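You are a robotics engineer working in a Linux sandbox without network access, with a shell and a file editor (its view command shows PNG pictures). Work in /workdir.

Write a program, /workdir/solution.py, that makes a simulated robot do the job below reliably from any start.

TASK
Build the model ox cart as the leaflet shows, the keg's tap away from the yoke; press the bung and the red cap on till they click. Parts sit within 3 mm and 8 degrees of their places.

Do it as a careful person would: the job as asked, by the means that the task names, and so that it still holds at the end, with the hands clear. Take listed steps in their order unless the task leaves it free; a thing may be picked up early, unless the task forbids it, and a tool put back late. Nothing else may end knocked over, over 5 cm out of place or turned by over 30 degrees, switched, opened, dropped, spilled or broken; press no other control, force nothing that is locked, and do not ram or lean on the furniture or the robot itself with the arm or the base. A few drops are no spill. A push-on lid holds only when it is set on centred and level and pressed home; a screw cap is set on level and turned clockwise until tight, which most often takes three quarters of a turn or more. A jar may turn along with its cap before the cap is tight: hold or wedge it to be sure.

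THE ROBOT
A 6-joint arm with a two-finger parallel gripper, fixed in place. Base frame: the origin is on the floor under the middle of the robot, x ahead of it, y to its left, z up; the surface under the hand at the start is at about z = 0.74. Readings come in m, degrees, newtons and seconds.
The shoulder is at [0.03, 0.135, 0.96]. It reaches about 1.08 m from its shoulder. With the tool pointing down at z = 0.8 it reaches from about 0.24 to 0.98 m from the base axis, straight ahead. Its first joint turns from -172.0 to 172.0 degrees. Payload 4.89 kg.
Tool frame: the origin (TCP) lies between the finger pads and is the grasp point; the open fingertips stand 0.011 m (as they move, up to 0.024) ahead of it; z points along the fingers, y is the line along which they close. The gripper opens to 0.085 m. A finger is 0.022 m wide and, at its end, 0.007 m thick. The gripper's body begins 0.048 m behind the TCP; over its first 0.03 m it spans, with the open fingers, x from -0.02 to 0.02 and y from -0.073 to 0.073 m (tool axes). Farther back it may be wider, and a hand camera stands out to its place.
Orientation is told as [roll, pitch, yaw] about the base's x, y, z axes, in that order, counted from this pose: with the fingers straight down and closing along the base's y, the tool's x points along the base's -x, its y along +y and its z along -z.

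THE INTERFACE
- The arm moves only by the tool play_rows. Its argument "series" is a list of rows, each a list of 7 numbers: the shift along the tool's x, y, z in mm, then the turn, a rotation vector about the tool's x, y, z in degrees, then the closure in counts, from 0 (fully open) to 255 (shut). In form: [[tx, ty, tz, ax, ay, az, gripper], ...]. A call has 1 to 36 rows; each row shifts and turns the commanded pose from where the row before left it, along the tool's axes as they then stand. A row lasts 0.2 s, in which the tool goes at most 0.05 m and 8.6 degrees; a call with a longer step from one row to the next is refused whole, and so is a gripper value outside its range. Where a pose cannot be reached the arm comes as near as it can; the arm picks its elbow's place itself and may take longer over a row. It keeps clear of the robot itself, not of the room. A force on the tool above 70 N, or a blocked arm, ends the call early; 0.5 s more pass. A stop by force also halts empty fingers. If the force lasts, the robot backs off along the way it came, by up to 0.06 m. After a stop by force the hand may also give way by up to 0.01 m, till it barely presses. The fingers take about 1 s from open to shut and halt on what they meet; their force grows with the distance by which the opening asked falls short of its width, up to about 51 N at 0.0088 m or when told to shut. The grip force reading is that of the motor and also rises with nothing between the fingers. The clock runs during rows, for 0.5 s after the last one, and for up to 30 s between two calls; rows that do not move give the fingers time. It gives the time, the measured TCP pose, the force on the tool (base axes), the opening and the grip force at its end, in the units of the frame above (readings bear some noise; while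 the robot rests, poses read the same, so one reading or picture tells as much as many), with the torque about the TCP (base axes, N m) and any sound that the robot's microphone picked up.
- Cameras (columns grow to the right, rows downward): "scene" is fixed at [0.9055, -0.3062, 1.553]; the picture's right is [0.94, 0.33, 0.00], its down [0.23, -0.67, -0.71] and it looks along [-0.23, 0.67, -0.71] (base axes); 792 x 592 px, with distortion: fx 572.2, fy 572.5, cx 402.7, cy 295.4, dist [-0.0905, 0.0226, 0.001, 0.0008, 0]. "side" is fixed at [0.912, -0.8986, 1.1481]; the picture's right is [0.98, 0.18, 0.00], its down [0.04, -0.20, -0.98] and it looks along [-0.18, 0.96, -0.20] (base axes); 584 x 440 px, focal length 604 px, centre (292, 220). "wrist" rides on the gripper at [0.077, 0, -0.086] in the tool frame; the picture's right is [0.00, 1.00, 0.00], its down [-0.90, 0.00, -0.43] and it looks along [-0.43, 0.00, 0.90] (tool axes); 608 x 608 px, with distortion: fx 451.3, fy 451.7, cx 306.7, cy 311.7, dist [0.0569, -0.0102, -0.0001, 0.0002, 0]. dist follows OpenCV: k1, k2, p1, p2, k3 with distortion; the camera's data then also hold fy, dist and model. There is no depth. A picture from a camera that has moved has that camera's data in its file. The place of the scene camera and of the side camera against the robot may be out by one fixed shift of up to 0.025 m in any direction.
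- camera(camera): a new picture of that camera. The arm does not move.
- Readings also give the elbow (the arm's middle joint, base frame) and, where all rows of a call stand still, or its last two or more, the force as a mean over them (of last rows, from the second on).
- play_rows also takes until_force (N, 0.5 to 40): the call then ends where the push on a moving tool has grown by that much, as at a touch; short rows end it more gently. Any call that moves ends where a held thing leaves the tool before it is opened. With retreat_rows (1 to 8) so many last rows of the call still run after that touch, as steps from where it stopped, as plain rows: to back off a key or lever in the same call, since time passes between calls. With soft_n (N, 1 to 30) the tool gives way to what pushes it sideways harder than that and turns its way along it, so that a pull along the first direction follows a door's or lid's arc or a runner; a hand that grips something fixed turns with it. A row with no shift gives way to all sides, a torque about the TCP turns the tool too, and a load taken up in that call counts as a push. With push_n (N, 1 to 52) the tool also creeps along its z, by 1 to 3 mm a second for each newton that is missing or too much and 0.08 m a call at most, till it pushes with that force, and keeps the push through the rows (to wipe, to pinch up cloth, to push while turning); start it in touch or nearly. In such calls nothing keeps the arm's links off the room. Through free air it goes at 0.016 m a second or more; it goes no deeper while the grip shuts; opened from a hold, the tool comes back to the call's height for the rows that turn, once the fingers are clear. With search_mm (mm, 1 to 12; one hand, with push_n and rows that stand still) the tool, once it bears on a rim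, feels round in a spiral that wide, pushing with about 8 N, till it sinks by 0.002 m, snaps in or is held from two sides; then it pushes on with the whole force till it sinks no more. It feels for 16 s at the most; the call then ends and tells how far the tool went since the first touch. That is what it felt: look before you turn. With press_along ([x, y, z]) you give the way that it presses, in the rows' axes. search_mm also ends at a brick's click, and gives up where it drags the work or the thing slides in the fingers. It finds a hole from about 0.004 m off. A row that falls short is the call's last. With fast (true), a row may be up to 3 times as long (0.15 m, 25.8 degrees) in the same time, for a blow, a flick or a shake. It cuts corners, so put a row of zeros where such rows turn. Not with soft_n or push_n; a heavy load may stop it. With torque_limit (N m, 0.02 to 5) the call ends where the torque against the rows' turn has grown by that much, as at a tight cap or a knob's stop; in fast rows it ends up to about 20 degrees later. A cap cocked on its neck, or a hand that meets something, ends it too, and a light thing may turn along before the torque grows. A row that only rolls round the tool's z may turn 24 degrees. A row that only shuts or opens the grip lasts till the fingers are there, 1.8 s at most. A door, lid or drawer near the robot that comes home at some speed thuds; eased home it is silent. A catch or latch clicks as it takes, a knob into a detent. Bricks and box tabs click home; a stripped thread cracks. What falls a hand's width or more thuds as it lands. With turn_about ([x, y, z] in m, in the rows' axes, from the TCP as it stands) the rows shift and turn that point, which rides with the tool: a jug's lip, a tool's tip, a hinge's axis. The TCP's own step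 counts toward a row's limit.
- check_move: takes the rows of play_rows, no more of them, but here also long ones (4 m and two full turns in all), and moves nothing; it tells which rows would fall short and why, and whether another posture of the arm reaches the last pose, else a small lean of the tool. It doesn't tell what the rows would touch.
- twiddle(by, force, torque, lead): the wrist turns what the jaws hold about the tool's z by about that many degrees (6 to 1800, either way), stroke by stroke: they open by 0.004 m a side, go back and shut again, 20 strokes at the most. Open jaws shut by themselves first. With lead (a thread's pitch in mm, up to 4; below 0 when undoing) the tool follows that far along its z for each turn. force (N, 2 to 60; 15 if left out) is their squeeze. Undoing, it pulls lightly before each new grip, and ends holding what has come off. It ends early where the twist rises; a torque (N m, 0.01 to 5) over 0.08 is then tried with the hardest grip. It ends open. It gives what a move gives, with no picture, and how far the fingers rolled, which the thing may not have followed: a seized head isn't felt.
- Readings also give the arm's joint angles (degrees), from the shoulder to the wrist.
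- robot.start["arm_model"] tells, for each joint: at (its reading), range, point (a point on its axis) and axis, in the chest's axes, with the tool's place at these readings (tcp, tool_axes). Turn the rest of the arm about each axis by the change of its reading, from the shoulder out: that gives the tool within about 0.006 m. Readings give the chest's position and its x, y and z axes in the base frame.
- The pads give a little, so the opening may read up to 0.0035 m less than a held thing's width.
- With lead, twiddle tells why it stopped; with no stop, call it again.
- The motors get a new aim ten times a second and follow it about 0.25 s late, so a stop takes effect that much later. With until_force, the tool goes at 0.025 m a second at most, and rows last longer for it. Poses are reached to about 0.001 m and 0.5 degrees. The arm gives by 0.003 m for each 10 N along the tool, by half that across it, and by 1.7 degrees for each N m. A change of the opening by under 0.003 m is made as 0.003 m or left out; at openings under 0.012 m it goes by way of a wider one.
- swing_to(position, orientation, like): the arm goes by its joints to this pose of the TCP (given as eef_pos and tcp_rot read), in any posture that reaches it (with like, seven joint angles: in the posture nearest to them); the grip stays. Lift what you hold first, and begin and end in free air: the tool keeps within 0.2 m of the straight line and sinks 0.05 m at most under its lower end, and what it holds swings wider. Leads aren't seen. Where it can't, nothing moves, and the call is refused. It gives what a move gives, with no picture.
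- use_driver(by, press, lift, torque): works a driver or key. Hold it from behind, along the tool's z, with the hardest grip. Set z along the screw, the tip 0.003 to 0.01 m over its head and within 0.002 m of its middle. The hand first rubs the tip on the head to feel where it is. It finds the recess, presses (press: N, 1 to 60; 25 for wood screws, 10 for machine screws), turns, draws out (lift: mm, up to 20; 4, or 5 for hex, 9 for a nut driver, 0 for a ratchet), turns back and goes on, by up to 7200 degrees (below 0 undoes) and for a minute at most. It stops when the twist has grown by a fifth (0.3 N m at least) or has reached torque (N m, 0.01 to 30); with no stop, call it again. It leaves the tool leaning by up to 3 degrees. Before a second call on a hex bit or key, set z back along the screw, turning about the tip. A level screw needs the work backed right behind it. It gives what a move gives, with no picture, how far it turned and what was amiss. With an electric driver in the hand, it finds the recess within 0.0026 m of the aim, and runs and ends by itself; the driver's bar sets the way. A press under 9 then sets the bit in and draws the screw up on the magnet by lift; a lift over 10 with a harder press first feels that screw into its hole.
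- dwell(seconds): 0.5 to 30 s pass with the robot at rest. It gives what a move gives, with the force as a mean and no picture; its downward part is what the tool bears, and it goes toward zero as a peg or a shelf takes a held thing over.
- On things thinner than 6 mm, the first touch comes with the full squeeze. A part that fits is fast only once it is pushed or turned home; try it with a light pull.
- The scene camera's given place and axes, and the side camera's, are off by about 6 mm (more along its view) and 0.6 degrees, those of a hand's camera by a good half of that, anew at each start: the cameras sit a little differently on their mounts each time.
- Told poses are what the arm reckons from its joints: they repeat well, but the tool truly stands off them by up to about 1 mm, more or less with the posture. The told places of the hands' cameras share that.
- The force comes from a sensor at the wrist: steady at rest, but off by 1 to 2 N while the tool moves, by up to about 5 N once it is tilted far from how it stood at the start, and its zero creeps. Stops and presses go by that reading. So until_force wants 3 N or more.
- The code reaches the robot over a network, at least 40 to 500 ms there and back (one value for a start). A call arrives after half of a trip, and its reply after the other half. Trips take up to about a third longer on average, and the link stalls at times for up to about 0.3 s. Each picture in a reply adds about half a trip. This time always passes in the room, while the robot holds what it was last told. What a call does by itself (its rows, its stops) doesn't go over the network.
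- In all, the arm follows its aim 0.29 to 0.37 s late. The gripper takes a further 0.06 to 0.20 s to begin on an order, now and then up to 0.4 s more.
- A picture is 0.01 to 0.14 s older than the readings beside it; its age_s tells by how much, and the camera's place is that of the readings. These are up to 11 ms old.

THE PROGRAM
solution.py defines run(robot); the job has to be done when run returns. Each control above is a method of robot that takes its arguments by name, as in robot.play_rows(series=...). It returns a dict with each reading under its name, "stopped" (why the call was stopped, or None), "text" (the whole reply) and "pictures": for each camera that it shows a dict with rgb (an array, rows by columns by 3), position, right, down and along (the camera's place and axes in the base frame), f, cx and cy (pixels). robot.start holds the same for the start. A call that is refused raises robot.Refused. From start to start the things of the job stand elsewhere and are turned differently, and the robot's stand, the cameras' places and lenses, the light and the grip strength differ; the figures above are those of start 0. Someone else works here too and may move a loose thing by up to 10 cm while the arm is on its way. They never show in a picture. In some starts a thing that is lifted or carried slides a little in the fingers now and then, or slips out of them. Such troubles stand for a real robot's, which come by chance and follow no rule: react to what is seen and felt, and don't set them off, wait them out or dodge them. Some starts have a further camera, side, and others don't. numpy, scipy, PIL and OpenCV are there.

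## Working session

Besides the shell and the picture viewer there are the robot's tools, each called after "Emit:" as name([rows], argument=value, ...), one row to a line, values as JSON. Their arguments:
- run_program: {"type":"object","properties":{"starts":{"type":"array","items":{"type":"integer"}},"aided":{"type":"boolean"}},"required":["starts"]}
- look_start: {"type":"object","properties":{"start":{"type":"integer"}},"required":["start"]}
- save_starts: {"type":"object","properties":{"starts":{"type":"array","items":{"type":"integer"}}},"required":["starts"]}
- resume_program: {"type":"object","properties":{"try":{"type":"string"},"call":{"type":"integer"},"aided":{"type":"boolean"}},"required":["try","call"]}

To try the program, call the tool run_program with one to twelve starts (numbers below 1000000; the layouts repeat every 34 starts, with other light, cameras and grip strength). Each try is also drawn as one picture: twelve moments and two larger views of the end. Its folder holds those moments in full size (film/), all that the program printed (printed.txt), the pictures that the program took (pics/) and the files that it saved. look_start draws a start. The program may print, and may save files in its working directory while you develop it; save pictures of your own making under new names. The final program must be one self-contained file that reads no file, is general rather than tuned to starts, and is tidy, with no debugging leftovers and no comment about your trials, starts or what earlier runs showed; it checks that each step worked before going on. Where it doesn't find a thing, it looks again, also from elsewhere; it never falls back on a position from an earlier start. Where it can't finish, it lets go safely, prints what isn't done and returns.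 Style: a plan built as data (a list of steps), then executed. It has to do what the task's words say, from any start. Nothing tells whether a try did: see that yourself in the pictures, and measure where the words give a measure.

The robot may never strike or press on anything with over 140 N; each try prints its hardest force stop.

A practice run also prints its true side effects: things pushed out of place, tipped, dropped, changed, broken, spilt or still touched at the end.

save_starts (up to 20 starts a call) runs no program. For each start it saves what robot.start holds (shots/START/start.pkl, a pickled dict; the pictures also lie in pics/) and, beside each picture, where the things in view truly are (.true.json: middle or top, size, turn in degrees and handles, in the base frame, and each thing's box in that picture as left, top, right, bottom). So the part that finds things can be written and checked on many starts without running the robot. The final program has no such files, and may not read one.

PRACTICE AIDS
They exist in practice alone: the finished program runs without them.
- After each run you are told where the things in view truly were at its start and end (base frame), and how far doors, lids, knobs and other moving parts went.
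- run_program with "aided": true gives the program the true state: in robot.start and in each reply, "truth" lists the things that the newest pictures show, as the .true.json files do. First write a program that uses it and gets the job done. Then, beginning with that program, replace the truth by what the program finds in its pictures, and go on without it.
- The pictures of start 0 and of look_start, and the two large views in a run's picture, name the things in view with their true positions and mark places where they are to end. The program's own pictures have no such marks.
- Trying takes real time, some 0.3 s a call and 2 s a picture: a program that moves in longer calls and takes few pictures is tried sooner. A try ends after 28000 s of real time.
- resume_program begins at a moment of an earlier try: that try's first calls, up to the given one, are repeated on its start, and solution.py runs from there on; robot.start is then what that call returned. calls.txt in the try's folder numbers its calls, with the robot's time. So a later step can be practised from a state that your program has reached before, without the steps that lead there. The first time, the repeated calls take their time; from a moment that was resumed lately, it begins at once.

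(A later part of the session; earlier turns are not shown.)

```bash
cd /workdir && ls && wc -l src/*.py && cp final_v1.py solution.py && cat env.sh && cat src/i_job.py
```

```text
build.py
chaos.py
cs.py
cs2.py
dev.py
e1.py
e2.py
e3.py
e34.txt
e35.txt
e4.py
e5.py
e6.py
e7.py
e8.py
e9.py
ed.py
env.sh
exp1.py
exp2.py
exp3.py
exp_common.py
fake.py
fc.py
final_v1.py
fit_frame.py
fit_joint.py
fit_pad.py
fit_parts.py
fl.py
fs.py
gt.py
gt2.py
lg.sh
lint.py
log.txt
mem.py
mv.py
o1.py
o2.py
o3.py
o4.py
o5.py
o6.py
o7.py
o8.py
o9.py
pics
runs
rv.py
score.py
shapefit.py
sheet.py
shots
sl.py
sol_keep.py
solution.py
src
src_v1
src_v10
src_v2
src_v3
src_v4
src_v5
src_v6
src_v7
src_v8
src_v9
start0
t1.py
t10.py
t11.py
t12.py
t13.py
t14.py
t15.py
t16.py
t17.py
t18.py
t19.py
t2.py
t20.py
t21.py
t22.py
t23.py
t24.py
t25.py
t26.py
t27.py
t28.py
t29.py
t3.py
t30.py
t31.py
t32.py
t33.py
t34.py
t35.py
t36.py
t37.py
t38.py
t39.py
t4.py
t40.py
t41.py
t42.py
t43.py
t44.py
t45.py
t46.py
t47.py
t48.py
t49.py
t5.py
t50.py
t51.py
t52.py
t53.py
t54.py
t55.py
t56.py
t57.py
t58.py
t59.py
t6.py
t60.py
t7.py
t8.py
t9.py
tidy1.py
tr.py
truth.py
v
x1.py
xb.py
xr.py
   156 src/a_geo.py
   204 src/b_shape.py
   226 src/c_models.py
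   180 src/d_view.py
   256 src/e_find.py
   188 src/f_arm.py
   275 src/g_grasp.py
   351 src/h_scene.py
   519 src/i_job.py
    99 src/z_dev.py
  2454 total
export OMP_NUM_THREADS=1 OPENBLAS_NUM_THREADS=1


# ---------------------------------------------------------------- the job

# A part's place is given in its host's frame, and out is the shift from which it comes in.
Step = namedtuple("Step", "action kind host place out", defaults=[None] * 4)

PLAN = [
    Step("survey", "table"),
    *[Step("fit", "wheel", "frame", lying(Y, at=(-45, 67 * side, 78)), 55 * side * Y) for side in (1, -1)],
    *[Step("fit", "pin", "frame", pose((-45, 91.8 * side, 85.8)), 28 * Z) for side in (1, -1)],
    *[Step("fit", "saddle", "frame", pose((x, 0, 104)), 17 * Z) for x in (-73, -17)],
    Step("draw", "pole", "frame", pose((135.4, 0, 104)), Z),
    Step("fit", "keg", "frame", pose((-45, 0, 140)), 20 * Z),
    Step("fit", "bung", "keg", pose((0, 0, 28.5)), 16 * Z),
    Step("press", "bung"),
    Step("check", "cart"),
    *[Step("fit", "stake", "frame", pose((x, y, 104)), 18 * Z) for x, y in STAKE_HOLES],
    Step("fit", "yoke", "frame", pose((135.4, 0, 104)), 28 * Z),
    Step("fit", "cap", "frame", pose((135.4, 0, 118)), 16 * Z),
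    Step("press", "cap"),
    Step("check", "cart"),
]

# How far short of its place a part may be let go: it drops in by itself, or is pressed home afterwards.
SHORT = {"wheel": 2, "pin": 10, "saddle": 4, "keg": 3.5, "bung": 4, "stake": 5, "yoke": 5, "cap": 5}
PRESSED = [step.kind for step in PLAN if step.action == "press"]
# By how much a host may have moved since it was last seen, along and about the base's axes.
PLAY = {**dict.fromkeys(("frame", *RACKS), (1.5, 1.5, 0.2, 0.1, 0.1, 1)), "keg": (0.7, 0.7, 0.3, 2, 2, 0.7)}
PUSHES = (12, 19, 26, 33, 40, 47, 54, 54, 54)
STAND_OFF, UPRIGHT_REACH, TRIES = 42, 894, 10
# A step is tried again after a setback, and after a reckoning that its pictures did not allow.
MISHAPS = (Setback, ArithmeticError, LookupError, ValueError, cv2.error)


def squared(T, pinch):
    """A part's pose in the hand once the pads have centred it and turned it square to them."""
    axis = T[:3, :3] @ pinch.axis
    T = pivoted(T, swing(axis, np.sign(axis[1]) * Y), np.array(pinch.centre, float))
    return shifted(T, -apply(T, pinch.centre)[1] * Y)


def hover(site, stance):
    """The tool pose at which the held part is looked at before it goes to a site."""
    return shifted(stance.tool, 1.1 * site.out + 13 * Z)


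class Builder:
    """Carries out the steps of the plan. For each step that is done, done holds the part that it dealt with."""

    def __init__(self, robot):
        self.scene = Scene(robot)
        self.arm, self.done, self.move, self.shunned, self.slid = self.scene.arm, {}, None, [], False

    def host(self, step):
        return self.scene.all(step.host)[0]

    def goal(self, step):
        T = self.host(step).T
        return T @ step.place, T[:3, :3] @ step.out

    def undo(self, part):
        """Counts a part as loose again."""
        self.done, part.host = {number: thing for number, thing in self.done.items() if thing is not part}, None

    # ---- handling one part

    def take(self, part):
        scene, arm, stance, grasp = self.scene, self.arm, self.move.take, self.move.grasp
        part.T = nearest_alike(part.kind, part.T, stance.tool @ inv(grasp.T))
        before = shifted(stance.tool, STAND_OFF * stance.way)
        if scene.room().clearance(before, arm.opening) < 8 or arm.opening < stance.opening:
            arm.open_to(stance.opening)
        scene.travel(before, 40)
        views, others = [scene.look()], scene.bodies(part)
        hidden = agreement(part.shape, part.T, views, others)[1] < 25
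        if not hidden and not scene.refit(part, views, (1.5, 1.5, 0.4, 1, 1, 3), others):
            if part.host:
                part.host.doubted = True
            part.doubted = True
            raise Setback(f"the {part.kind} is not where it was")
        tool = part.T @ grasp.T
        arm.open_to(stance.opening)
        arm.line(shifted(tool, STAND_OFF * stance.way))
        stopped = arm.feel(tool, 8) and apart(arm.at, tool)[0] > 2
        part.host, arm.clicked = None, False
        if not stopped:
            arm.shut()
        if stopped or not (8 if grasp.pinch.rough else grasp.pinch.width - 4.5) < arm.opening < grasp.pinch.width + 2:
            arm.open_to(stance.opening)
            arm.line(shifted(tool, STAND_OFF * stance.way))
            self.shunned.append(tool)
            raise Setback(f"the fingers did not get hold of the {part.kind}")
        scene.held, scene.in_hand = part, squared(inv(arm.at) @ part.T, grasp.pinch)
        if arm.feel(shifted(arm.aim, self.move.origin.out), 40, 4):
            raise Setback(f"the {part.kind} did not come along")

    def holds(self):
        return self.arm.opening > min(self.move.grasp.pinch.width / 2, 8)

    def sight(self, view):
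        """Corrects the pose of the held part, which may have slid in the fingers, and tells whether it was seen."""
        scene, shape, pivot = self.scene, self.scene.held.shape, np.array(self.move.grasp.pinch.centre, float)
        others, was = scene.bodies(*scene.family(scene.held)), view.tool @ scene.in_hand
        across, trials = view.tool[:3, 1], []
        down = axes(across * across[2] - Z, across)
        sliding = stiffness((0.8, 0.3, 4, 0.7, 5, 0.7), down)
        for x, tip in sorted(itertools.product((0, -5, 5), (0, -12, 12, -25, 25)), key=np.linalg.norm):
            for z in (0, 3, -4, 8):
                T = shifted(pivoted(was, turn(across, tip), pivot), down @ (x, 0, z))
                T = fit(shape, T, [view], sliding, others, (12, 8, 5, 3, 2), pivot=pivot)
                trials.append((agreement(shape, T, [view], others)[0] - np.linalg.norm((x, z, tip / 3)) / 150, T))
            value, T = max(trials, key=lambda t: t[0])
            if value > 0.62:
                break
        if value < 0.3:
            return False
        slide = offset(was, T, pivot)
        if np.linalg.norm(slide[:3]) < 2.2 and np.linalg.norm(slide[3:]) < 5:
            T = fit(shape, T, [view], stiffness((0.17, 0.3, 0.17, 0.7, 1, 0.7), down), others, (3, 2), was, pivot)
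        scene.in_hand = inv(view.tool) @ T
        return True

    def tool_for(self, goal):
        return nearest_alike(self.scene.held.kind, goal, self.arm.aim @ self.scene.in_hand) @ inv(self.scene.in_hand)

    def line_up(self, step):
        """From a picture of the held part and its host: the tool pose that puts the part in its place."""
        scene, view, host, part = self.scene, self.scene.look(), self.host(step), self.scene.held
        if not self.sight(view):
            raise Setback(f"the {part.kind} is not to be seen in the hand")
        others = scene.bodies(host) + [(part.shape, view.tool @ scene.in_hand)]
        seen = scene.refit(host, [view], PLAY[host.kind], others, (6, 4, 3, 2))
        if seen and host.kind == "keg":
            share, count = agreement(SHAPES["fittings"], host.T, [view], others)
            seen = count * (0.55 - share) < 5
        if not seen:
            host.doubted = True
            raise Setback(f"the {host.kind} is not where it was")
        tool = self.tool_for(self.goal(step)[0])
        if scene.room().clearance(tool, self.arm.opening) < -1.5:
            raise Setback(f"the {part.kind} has slid too far in the fingers")
        return tool

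    def let_go(self, stance):
        scene, arm, part = self.scene, self.arm, self.scene.held
        scene.move(part, arm.at @ scene.in_hand)
        scene.held = None
        arm.open_to(stance.opening)
        arm.feel(shifted(arm.aim, STAND_OFF * stance.way), 15, 5)

    def slide_in(self, step, tool, force):
        """Slides the held part into its place, and tells whether it gets far enough to be let go."""
        arm, way, free = self.arm, unit(self.goal(step)[1]), self.arm.force
        if step.host == "keg":
            return self.rest_on_catch(tool, way)
        level = abs(way[2]) < 0.5
        if level:
            # A sideways push would move the light cart sooner than stop the hand, so the entry is checked by eye.
            arm.feel(shifted(tool, 0.65 * self.goal(step)[1]), force, 2)
            tool, before = self.line_up(step), tool
            if apart(tool, before)[0] > 4:
                return False
            arm.aim = arm.at
            tool = shifted(arm.at, (tool - arm.at)[:3, 3] @ way * way)
        arm.feel(tool if level else shifted(tool, -2 * way), force, 2)
        touch, short = arm.at, (arm.at - tool)[:3, 3] @ way
        if step.kind == "cap" and short < 9.5:
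            # The fingers keep the cap straight as it meets its catch, but under a hard push it would slide in them.
            for push in PUSHES[:3]:
                if not arm.clicked:
                    arm.bear(free + push * way)
            short = (arm.at - tool)[:3, 3] @ way
            arm.play([arm.at if arm.clicked else shifted(touch, 1.3 * way)] * 3)
        return short < SHORT[step.kind]

    def rest_on_catch(self, tool, way):
        """Lowers the bung till it just bears on its catch: a spring, which would throw it if it were pushed deeper."""
        arm = self.arm
        if arm.feel(shifted(tool, 11.5 * way), 6, 2):
            return False
        arm.play([arm.aim] * 3)
        free = arm.force
        for _ in range(12):
            arm.play([shifted(arm.aim, -0.9 * way)] * 3)
            if (arm.force - free) @ way > 1.7 or (arm.at - tool)[:3, 3] @ way < 5:
                break
        return True

    def caught(self, step):
        """Tells whether the part that was taken last has clicked home. From then on it must not be pulled."""
        return step.kind in PRESSED and step.host not in RACKS and self.arm.clicked

    def insert(self, step):
        scene, arm, stance, out = self.scene, self.arm, self.move.put, self.goal(step)[1]
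        scene.travel(hover(self.move.site, stance), 40)
        for force, aside in ((9, 0), (12, 1.4), (15, -1.4), (20, 0)):
            tool = self.line_up(step)
            away = (tool @ scene.in_hand)[:3, 3] - (tool @ scene.mount)[:3, 3]
            tool = shifted(tool, aside * unit(np.cross(np.cross(out, away), out)))
            for above in (13, 0):
                arm.line(shifted(tool, out + above * Z))
            try:
                if self.slide_in(step, tool, force) and self.holds() or self.caught(step):
                    return self.let_go(stance)
            finally:
                if scene.held:
                    arm.feel(shifted(tool, out + 6 * unit(out) * Z), 25, 4)
            if not self.holds():
                raise Setback(f"the {step.kind} slipped out")
        self.shunned.append(tool)
        raise Setback(f"the {step.kind} does not go in")

    def set_down(self, site, stance):
        scene, arm = self.scene, self.arm
        scene.travel(hover(site, stance), 40)
        tool = stance.tool
        if not self.move.grasp.pinch.rough and self.sight(scene.look()):
            if scene.room().clearance(self.tool_for(site.T), arm.opening) > -1:
                tool = self.tool_for(site.T)
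        for aside in (0, 2, -2, 4, -4):
            there = shifted(tool, aside * tool[:3, 1])
            arm.line(shifted(there, site.out))
            arm.feel(shifted(there, -2 * unit(site.out)), 7, 2)
            if apart(arm.at, there)[0] < 6 or not self.holds():
                break
        self.let_go(stance)

    def nudge(self, part):
        """Slides a part that can't be grasped further into the open, and tells whether there was a way to."""
        scene, arm = self.scene, self.arm
        for _, start, opening, shift in Corner(scene.room(part), part.shape, part.T, scene.within_table).nudges():
            way_in = route(scene.room(), arm.aim, start, opening)
            if not way_in:
                continue
            arm.open_to(opening)
            arm.follow(way_in, 130)
            arm.shut()
            arm.feel(shifted(start, shift), 7, 4)
            arm.open_to(opening)
            scene.move(part, shifted(part.T, (arm.at - start)[:3, 3] * (1, 1, 0)))
            free_above = opening and scene.room().clearance(shifted(arm.aim, 25 * Z), opening) > 0
            arm.feel(shifted(arm.aim, 25 * Z if free_above else -5 * unit(shift)), 10)
            return True
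        return False

    def sits(self, step, part, views):
        """Tells whether the views show a part in its place or, if it is yet to be pressed, ready over it."""
        (home, out), others, proud = self.goal(step), self.scene.bodies(part), part.kind in PRESSED
        home, trials = nearest_alike(part.kind, home, part.T), []
        goals = [shifted(home, up * unit(out)) for up in ((0, 4, 8) if proud else [0])]
        stiff = stiffness((2, 0.5, 0.5, 6, 1, 1) if part.kind == "keg" else (0.4, 0.4, 3, 3, 3, 2), home[:3, :3])
        for goal in goals:
            for start in (goal, part.T):
                T = fit(part.shape, start, views, stiff, others, (6, 4, 3, 2), goal, 0 * X)
                trials.append((merit(part.shape, T, views, others, self.scene.palette), T))
        value, T = max(trials, key=lambda t: t[0])
        if value > 0.35:
            self.scene.move(part, T)
        far, turned = min(apart(T, nearest_alike(part.kind, goal, T)) for goal in goals)
        most_far, most_turned = (4, 25) if proud else (2.3, 5.5) if part.kind == "keg" else (2.5, 7.5)
        return value > 0.35 and far < most_far and turned < most_turned

    def verify(self, step, part, views):
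        """Tells whether a part sits right, looking again from close by if the given views leave a doubt."""
        scene, host = self.scene, self.host(step)

        def shown(views):
            scene.refit(host, views, PLAY[host.kind], scene.bodies(host), (6, 4, 3, 2))
            return self.sits(step, part, views)

        return shown(views) or shown(scene.inspect(part) or [])

    def recover(self):
        """Empties the hand after a setback: puts a held part down, or notes where it fell."""
        scene, arm, part = self.scene, self.arm, self.scene.held
        arm.play([arm.at] * 3)
        if not part or not self.holds():
            if part:
                scene.held, part.doubted = None, True
                scene.move(part, pose(arm.at[:3, 3] * (1, 1, 0) + TABLE * Z) @ RESTS[part.kind][0])
            arm.feel(shifted(arm.aim, 15 * Z), 10, 5)
            return
        try:
            self.set_down(self.move.origin, self.move.take)
        except MISHAPS:
            arm.play([arm.at] * 3)
            if self.holds():
                arm.feel(shifted(arm.aim, (TABLE - arm.aim[2, 3]) * Z), 5, 5)
                self.let_go(self.move.take)
            else:
                self.recover()

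    # ---- the steps

    def survey(self, number, step):
        self.scene.survey()

    def places(self, part, room):
        """Sites at which a part can be laid on the bare table."""
        return [Site(room, part.kind, pose(place, turn(Z, yaw)) @ rest, LIFT, self.shunned)
                for place in self.scene.free_places(part, 5 if part.kind == "keg" else 10)
                for rest in STEADY_RESTS[part.kind] for yaw in range(0, 360, 45)]

    def seats(self, step, room):
        """Empty holes in which a peg can be stood for a regrasp: in the racks and, for a pin, in the other axle."""
        if step.kind not in ("pin", "bung", "stake"):
            return []
        seats = [step._replace(host=rack, place=place) for rack, place in SEATS[step.kind] if self.scene.all(rack)]
        seats += [other for other in PLAN if other.kind == step.kind == "pin" and other is not step]
        return [Site(room, step.kind, *self.goal(seat), self.shunned, seat) for seat in seats
                if all(apart(t.T, self.goal(seat)[0])[0] > 15 for t in self.scene.all(step.kind))]

    def bars(self, step, shape, T):
        """Tells whether a shape at this pose lies where the step's part has to pass."""
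        (goal, out), room = self.goal(step), Room(None, [(shape, T)])
        return any(room.gap(SHAPES[step.kind], shifted(goal, s * out)) < 6 for s in np.linspace(0, 1.3, 8))

    def plan_move(self, step, part, bearable=0, aside=False):
        """A part's next move toward the step's place or, if aside, out of its way. None if there is no such move.

        Regrasps are thought of if the direct move costs more than is bearable. A part that is in its place already is
        drawn out the way it came.
        """
        scene, (T, out) = self.scene, self.goal(step)
        room, off = scene.room(part), (part.T - T)[:3, 3]
        engaged = np.linalg.norm(np.cross(off, unit(out))) < 6 and np.linalg.norm(off) < np.linalg.norm(out)
        lies = shifted(part.T, max(0, TABLE - apply(part.T, part.shape.corners)[:, 2].min()) * Z)
        for _ in range(6):
            here = Site(room, part.kind, lies, out if engaged else LIFT, self.shunned)
            if aside:
                ends = [site for site in self.places(part, room) if not self.bars(step, part.shape, site.T)]
                move = first_move(here, [], ends)
            else:
                there = Site(room, part.kind, T, out, self.shunned, step)
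                move = shared_grasp(here, there)
                if not move or move.cost > bearable:
                    move = first_move(here, self.places(part, room) + self.seats(step, room), [there]) or move
            if not move:
                break
            lifted, load = shifted(move.take.tool, here.out), (part.shape, inv(move.grasp.T))
            before = shifted(move.take.tool, STAND_OFF * move.take.way)
            if not route(scene.room(), self.arm.aim, before, move.take.opening):
                self.shunned.append(move.take.tool)
            elif not route(room, lifted, hover(move.site, move.put), move.grasp.pinch.width, load):
                self.shunned.append(move.put.tool)
            else:
                return move

    def clear_way(self, step):
        """Moves the loose parts of other kinds that lie where the step's part has to pass."""
        for part in self.scene.all(*PINCHES):
            if not part.host and part.kind != step.kind and self.bars(step, part.shape, part.T):
                self.scene.locate(part)
                self.move = self.plan_move(step, part, aside=True)
                if self.move:
                    self.take(part)
                    self.set_down(self.move.site, self.move.put)
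                elif not self.nudge(part):
                    raise Setback(f"the {part.kind} is in the way")
                self.scene.locate(part)
                if self.bars(step, part.shape, part.T):
                    raise Setback(f"the {part.kind} is still in the way")

    def fit(self, number, step):
        scene = self.scene
        self.clear_way(step)
        spares = [t for t in scene.all(step.kind) if t not in self.done.values()]
        spares.sort(key=lambda t: (bool(t.host), np.linalg.norm(t.middle - self.goal(step)[0][:3, 3])))
        for moves in range(6 + len(spares)):
            if not spares:
                raise Setback(f"the hand can't get at the {step.kind}")
            part = spares[0]
            if not part.host or part.doubted:
                views = scene.locate(part)
                # A part that its catch has half taken would lift its host if it were pulled.
                if step.kind in PRESSED and apart(part.T, self.goal(step)[0])[0] < 12 and self.sits(step, part, views):
                    part.host = self.host(step)
                    return part
            self.move = self.plan_move(step, part, 13 + 4 * moves)
            if not self.move:
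                if part.host or self.plan_move(step, part, aside=True) or not self.nudge(part):
                    spares.pop(0)
                continue
            self.take(part)
            target = self.move.site.step
            if not target:
                self.set_down(self.move.site, self.move.put)
                continue
            self.insert(target)
            if self.caught(target) or self.verify(target, part, [scene.look()]):
                part.host = self.host(target)
                if target is step:
                    return part
        raise Setback(f"the {step.kind} is not in its place")

    def draw(self, number, step):
        """Slides the cart a little way by its pole, if the step's place is too far out for an upright hand."""
        scene, arm, frame = self.scene, self.arm, self.host(step)
        away = (self.goal(step)[0][:3, 3] - arm.kinematics.base) * (1, 1, 0)
        if np.linalg.norm(away) < UPRIGHT_REACH or self.slid:
            return
        room, far = scene.room(frame), min(np.linalg.norm(away) - UPRIGHT_REACH + 10, 38)
        shift = max((-far * turn(Z, yaw) @ unit(away) for yaw in (0, 12, -12, 25, -25)),
                    key=lambda shift: room.gap(frame.shape, shifted(frame.T, shift + 3 * Z), 5))
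        grips = [pose((105, 0, 94), turn(Z, yaw) @ TOOL_DOWN @ turn(Y, tilt)) @ pose(-fingertip(17) * Z)
                 for yaw in (0, 180) for tilt in (0, 15, -15)]
        grip = min(grips, key=lambda T: arm.kinematics.strain(shifted(frame.T @ T, STAND_OFF * Z))
                   - min(scene.room().clearance(frame.T @ T, 32), 3))
        arm.open_to(32)
        scene.travel(shifted(frame.T @ grip, STAND_OFF * Z), 40)
        if not scene.refit(frame, [scene.look()], PLAY["frame"], scene.bodies(frame)) or arm.feel(frame.T @ grip, 8):
            frame.doubted = True
            raise Setback("the frame is not where it was")
        arm.shut()
        start, self.slid = arm.at, True
        arm.feel(shifted(arm.aim, shift), 30, 1.5)
        arm.play([arm.at] * 2)
        scene.move(frame, shifted(frame.T, (arm.at - start)[:3, 3] * (1, 1, 0)))
        arm.open_to(32)
        arm.feel(shifted(arm.aim, STAND_OFF * Z), 15, 5)
        scene.locate(frame)

    def press(self, number, step):
        """Presses a part home with the fingertips, unless it has clicked as it was fitted."""
        scene, arm, part, fitting = self.scene, self.arm, self.done[number - 1], PLAN[number - 1]
        if self.caught(fitting):
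            return part
        room, over = scene.room(part), (fingertip(0) + 8) * Z
        tools = [pose(apply(part.T, part.shape.hi * Z) + over, looking(yaw)) for yaw in range(0, 360, 15)]
        tool = min(tools, key=lambda T: arm.kinematics.strain(T) - min(room.clearance(T, 0), 10)
                   + apart(T, arm.aim)[1] / 100)
        views = scene.views_of(part, 2, 190)
        arm.open_to(40)
        scene.travel(shifted(tool, 20 * Z), 30)
        if not self.verify(fitting, part, views + [scene.look()]):
            self.host(fitting).doubted = True
            self.undo(part)
            raise Setback(f"the {part.kind} is not where it was")
        home = nearest_alike(part.kind, self.goal(fitting)[0], part.T)
        top = apply(part.T, part.shape.hi * Z)
        lean = (apply(home, (part.shape.hi + (inv(home) @ part.T)[:3, 3]) * Z) - top) * (1, 1, 0)
        tool = pose(top + over + lean / 2, tool[:3, :3])
        scene.travel(shifted(tool, 10 * Z))
        arm.shut()
        free = arm.force
        arm.feel(shifted(tool, -17 * Z), 4, 2)
        if np.linalg.norm(lean) > 1.5:
            # A part that leans is stood up under a light touch; pressed as it is, it would shove its host aside.
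            arm.play([shifted(arm.aim, lean * s) for s in np.linspace(0, 1, 8)], push_n=3)
            arm.aim = arm.at
        for push in PUSHES:
            if not arm.clicked:
                arm.bear(free + push * Z)
        arm.play([arm.at] * 2)
        arm.feel(shifted(arm.at, 8 * Z), 40, 1)
        arm.line(shifted(arm.at, 30 * Z))
        pressed = arm.clicked or self.verify(fitting, part, scene.views_of(part, 3, 190)) and apart(part.T, home)[0] < 2
        if not pressed:
            self.host(fitting).doubted = True
            raise Setback(f"the {part.kind} did not click")
        scene.move(part, home)
        return part

    def check(self, number, step):
        """Looks over the fitted parts that don't click. The saddles are hidden, but the keg shows how they sit."""
        scene, frame = self.scene, self.scene.all("frame")[0]
        views = scene.views_of(frame, 4, 330, (0, 20))
        if not scene.refit(frame, views, PLAY["frame"], scene.bodies(frame)):
            frame.doubted = True
            raise Setback("the frame is not where it was")
        for n, part in sorted(self.done.items()):
            in_view = PLAN[n].action == "fit" and part.kind not in ("saddle", *PRESSED)
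            if in_view and not self.verify(PLAN[n], part, views):
                self.undo(part)
                raise Setback(f"the {part.kind} is out of place")

    def settle_doubts(self):
        """Looks for the hosts that may have been moved. A keg that has been, counts as loose again."""
        fitted = {part: PLAN[n] for n, part in self.done.items() if PLAN[n].action == "fit"}
        for host in self.scene.all("frame", "keg", *RACKS):
            if host.doubted:
                views = self.scene.locate(host)
                if host in fitted and not self.verify(fitted[host], host, views):
                    self.undo(host)
                    raise Setback(f"the {host.kind} is out of place")

    def next_number(self, left):
        """Of like parts the farthest is fitted first, while the nearer places can still serve for a regrasp."""
        if PLAN[left[0]].action != "fit":
            return left[0]
        alike = [n for n in left if PLAN[n][:2] == PLAN[left[0]][:2]]
        return max(alike, key=lambda n: np.linalg.norm(self.goal(PLAN[n])[0][:2, 3]))

    def build(self):
        """Works through the plan, and returns the numbers of the steps that could not be done."""
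        setbacks = [0] * len(PLAN)
        while True:
            left = [n for n in range(len(PLAN)) if n not in self.done]
            if not left or max(setbacks) >= TRIES:
                return left
            number = self.next_number(left)
            step = PLAN[number]
            try:
                if setbacks[number] % 3 == 2 and self.done:
                    self.scene.refresh()
                self.settle_doubts()
                self.done[number] = getattr(self, step.action)(number, step)
                self.shunned = []
            except MISHAPS as mishap:
                print(f"{step.action} {step.kind}: {mishap}")
                setbacks[number] += 1
                with contextlib.suppress(*MISHAPS):
                    self.recover()


def run(robot):
    left = [f"{PLAN[n].action} {PLAN[n].kind}" for n in Builder(robot).build()]
    print("Not done: " + ", ".join(left) if left else "The ox cart is built.")
```

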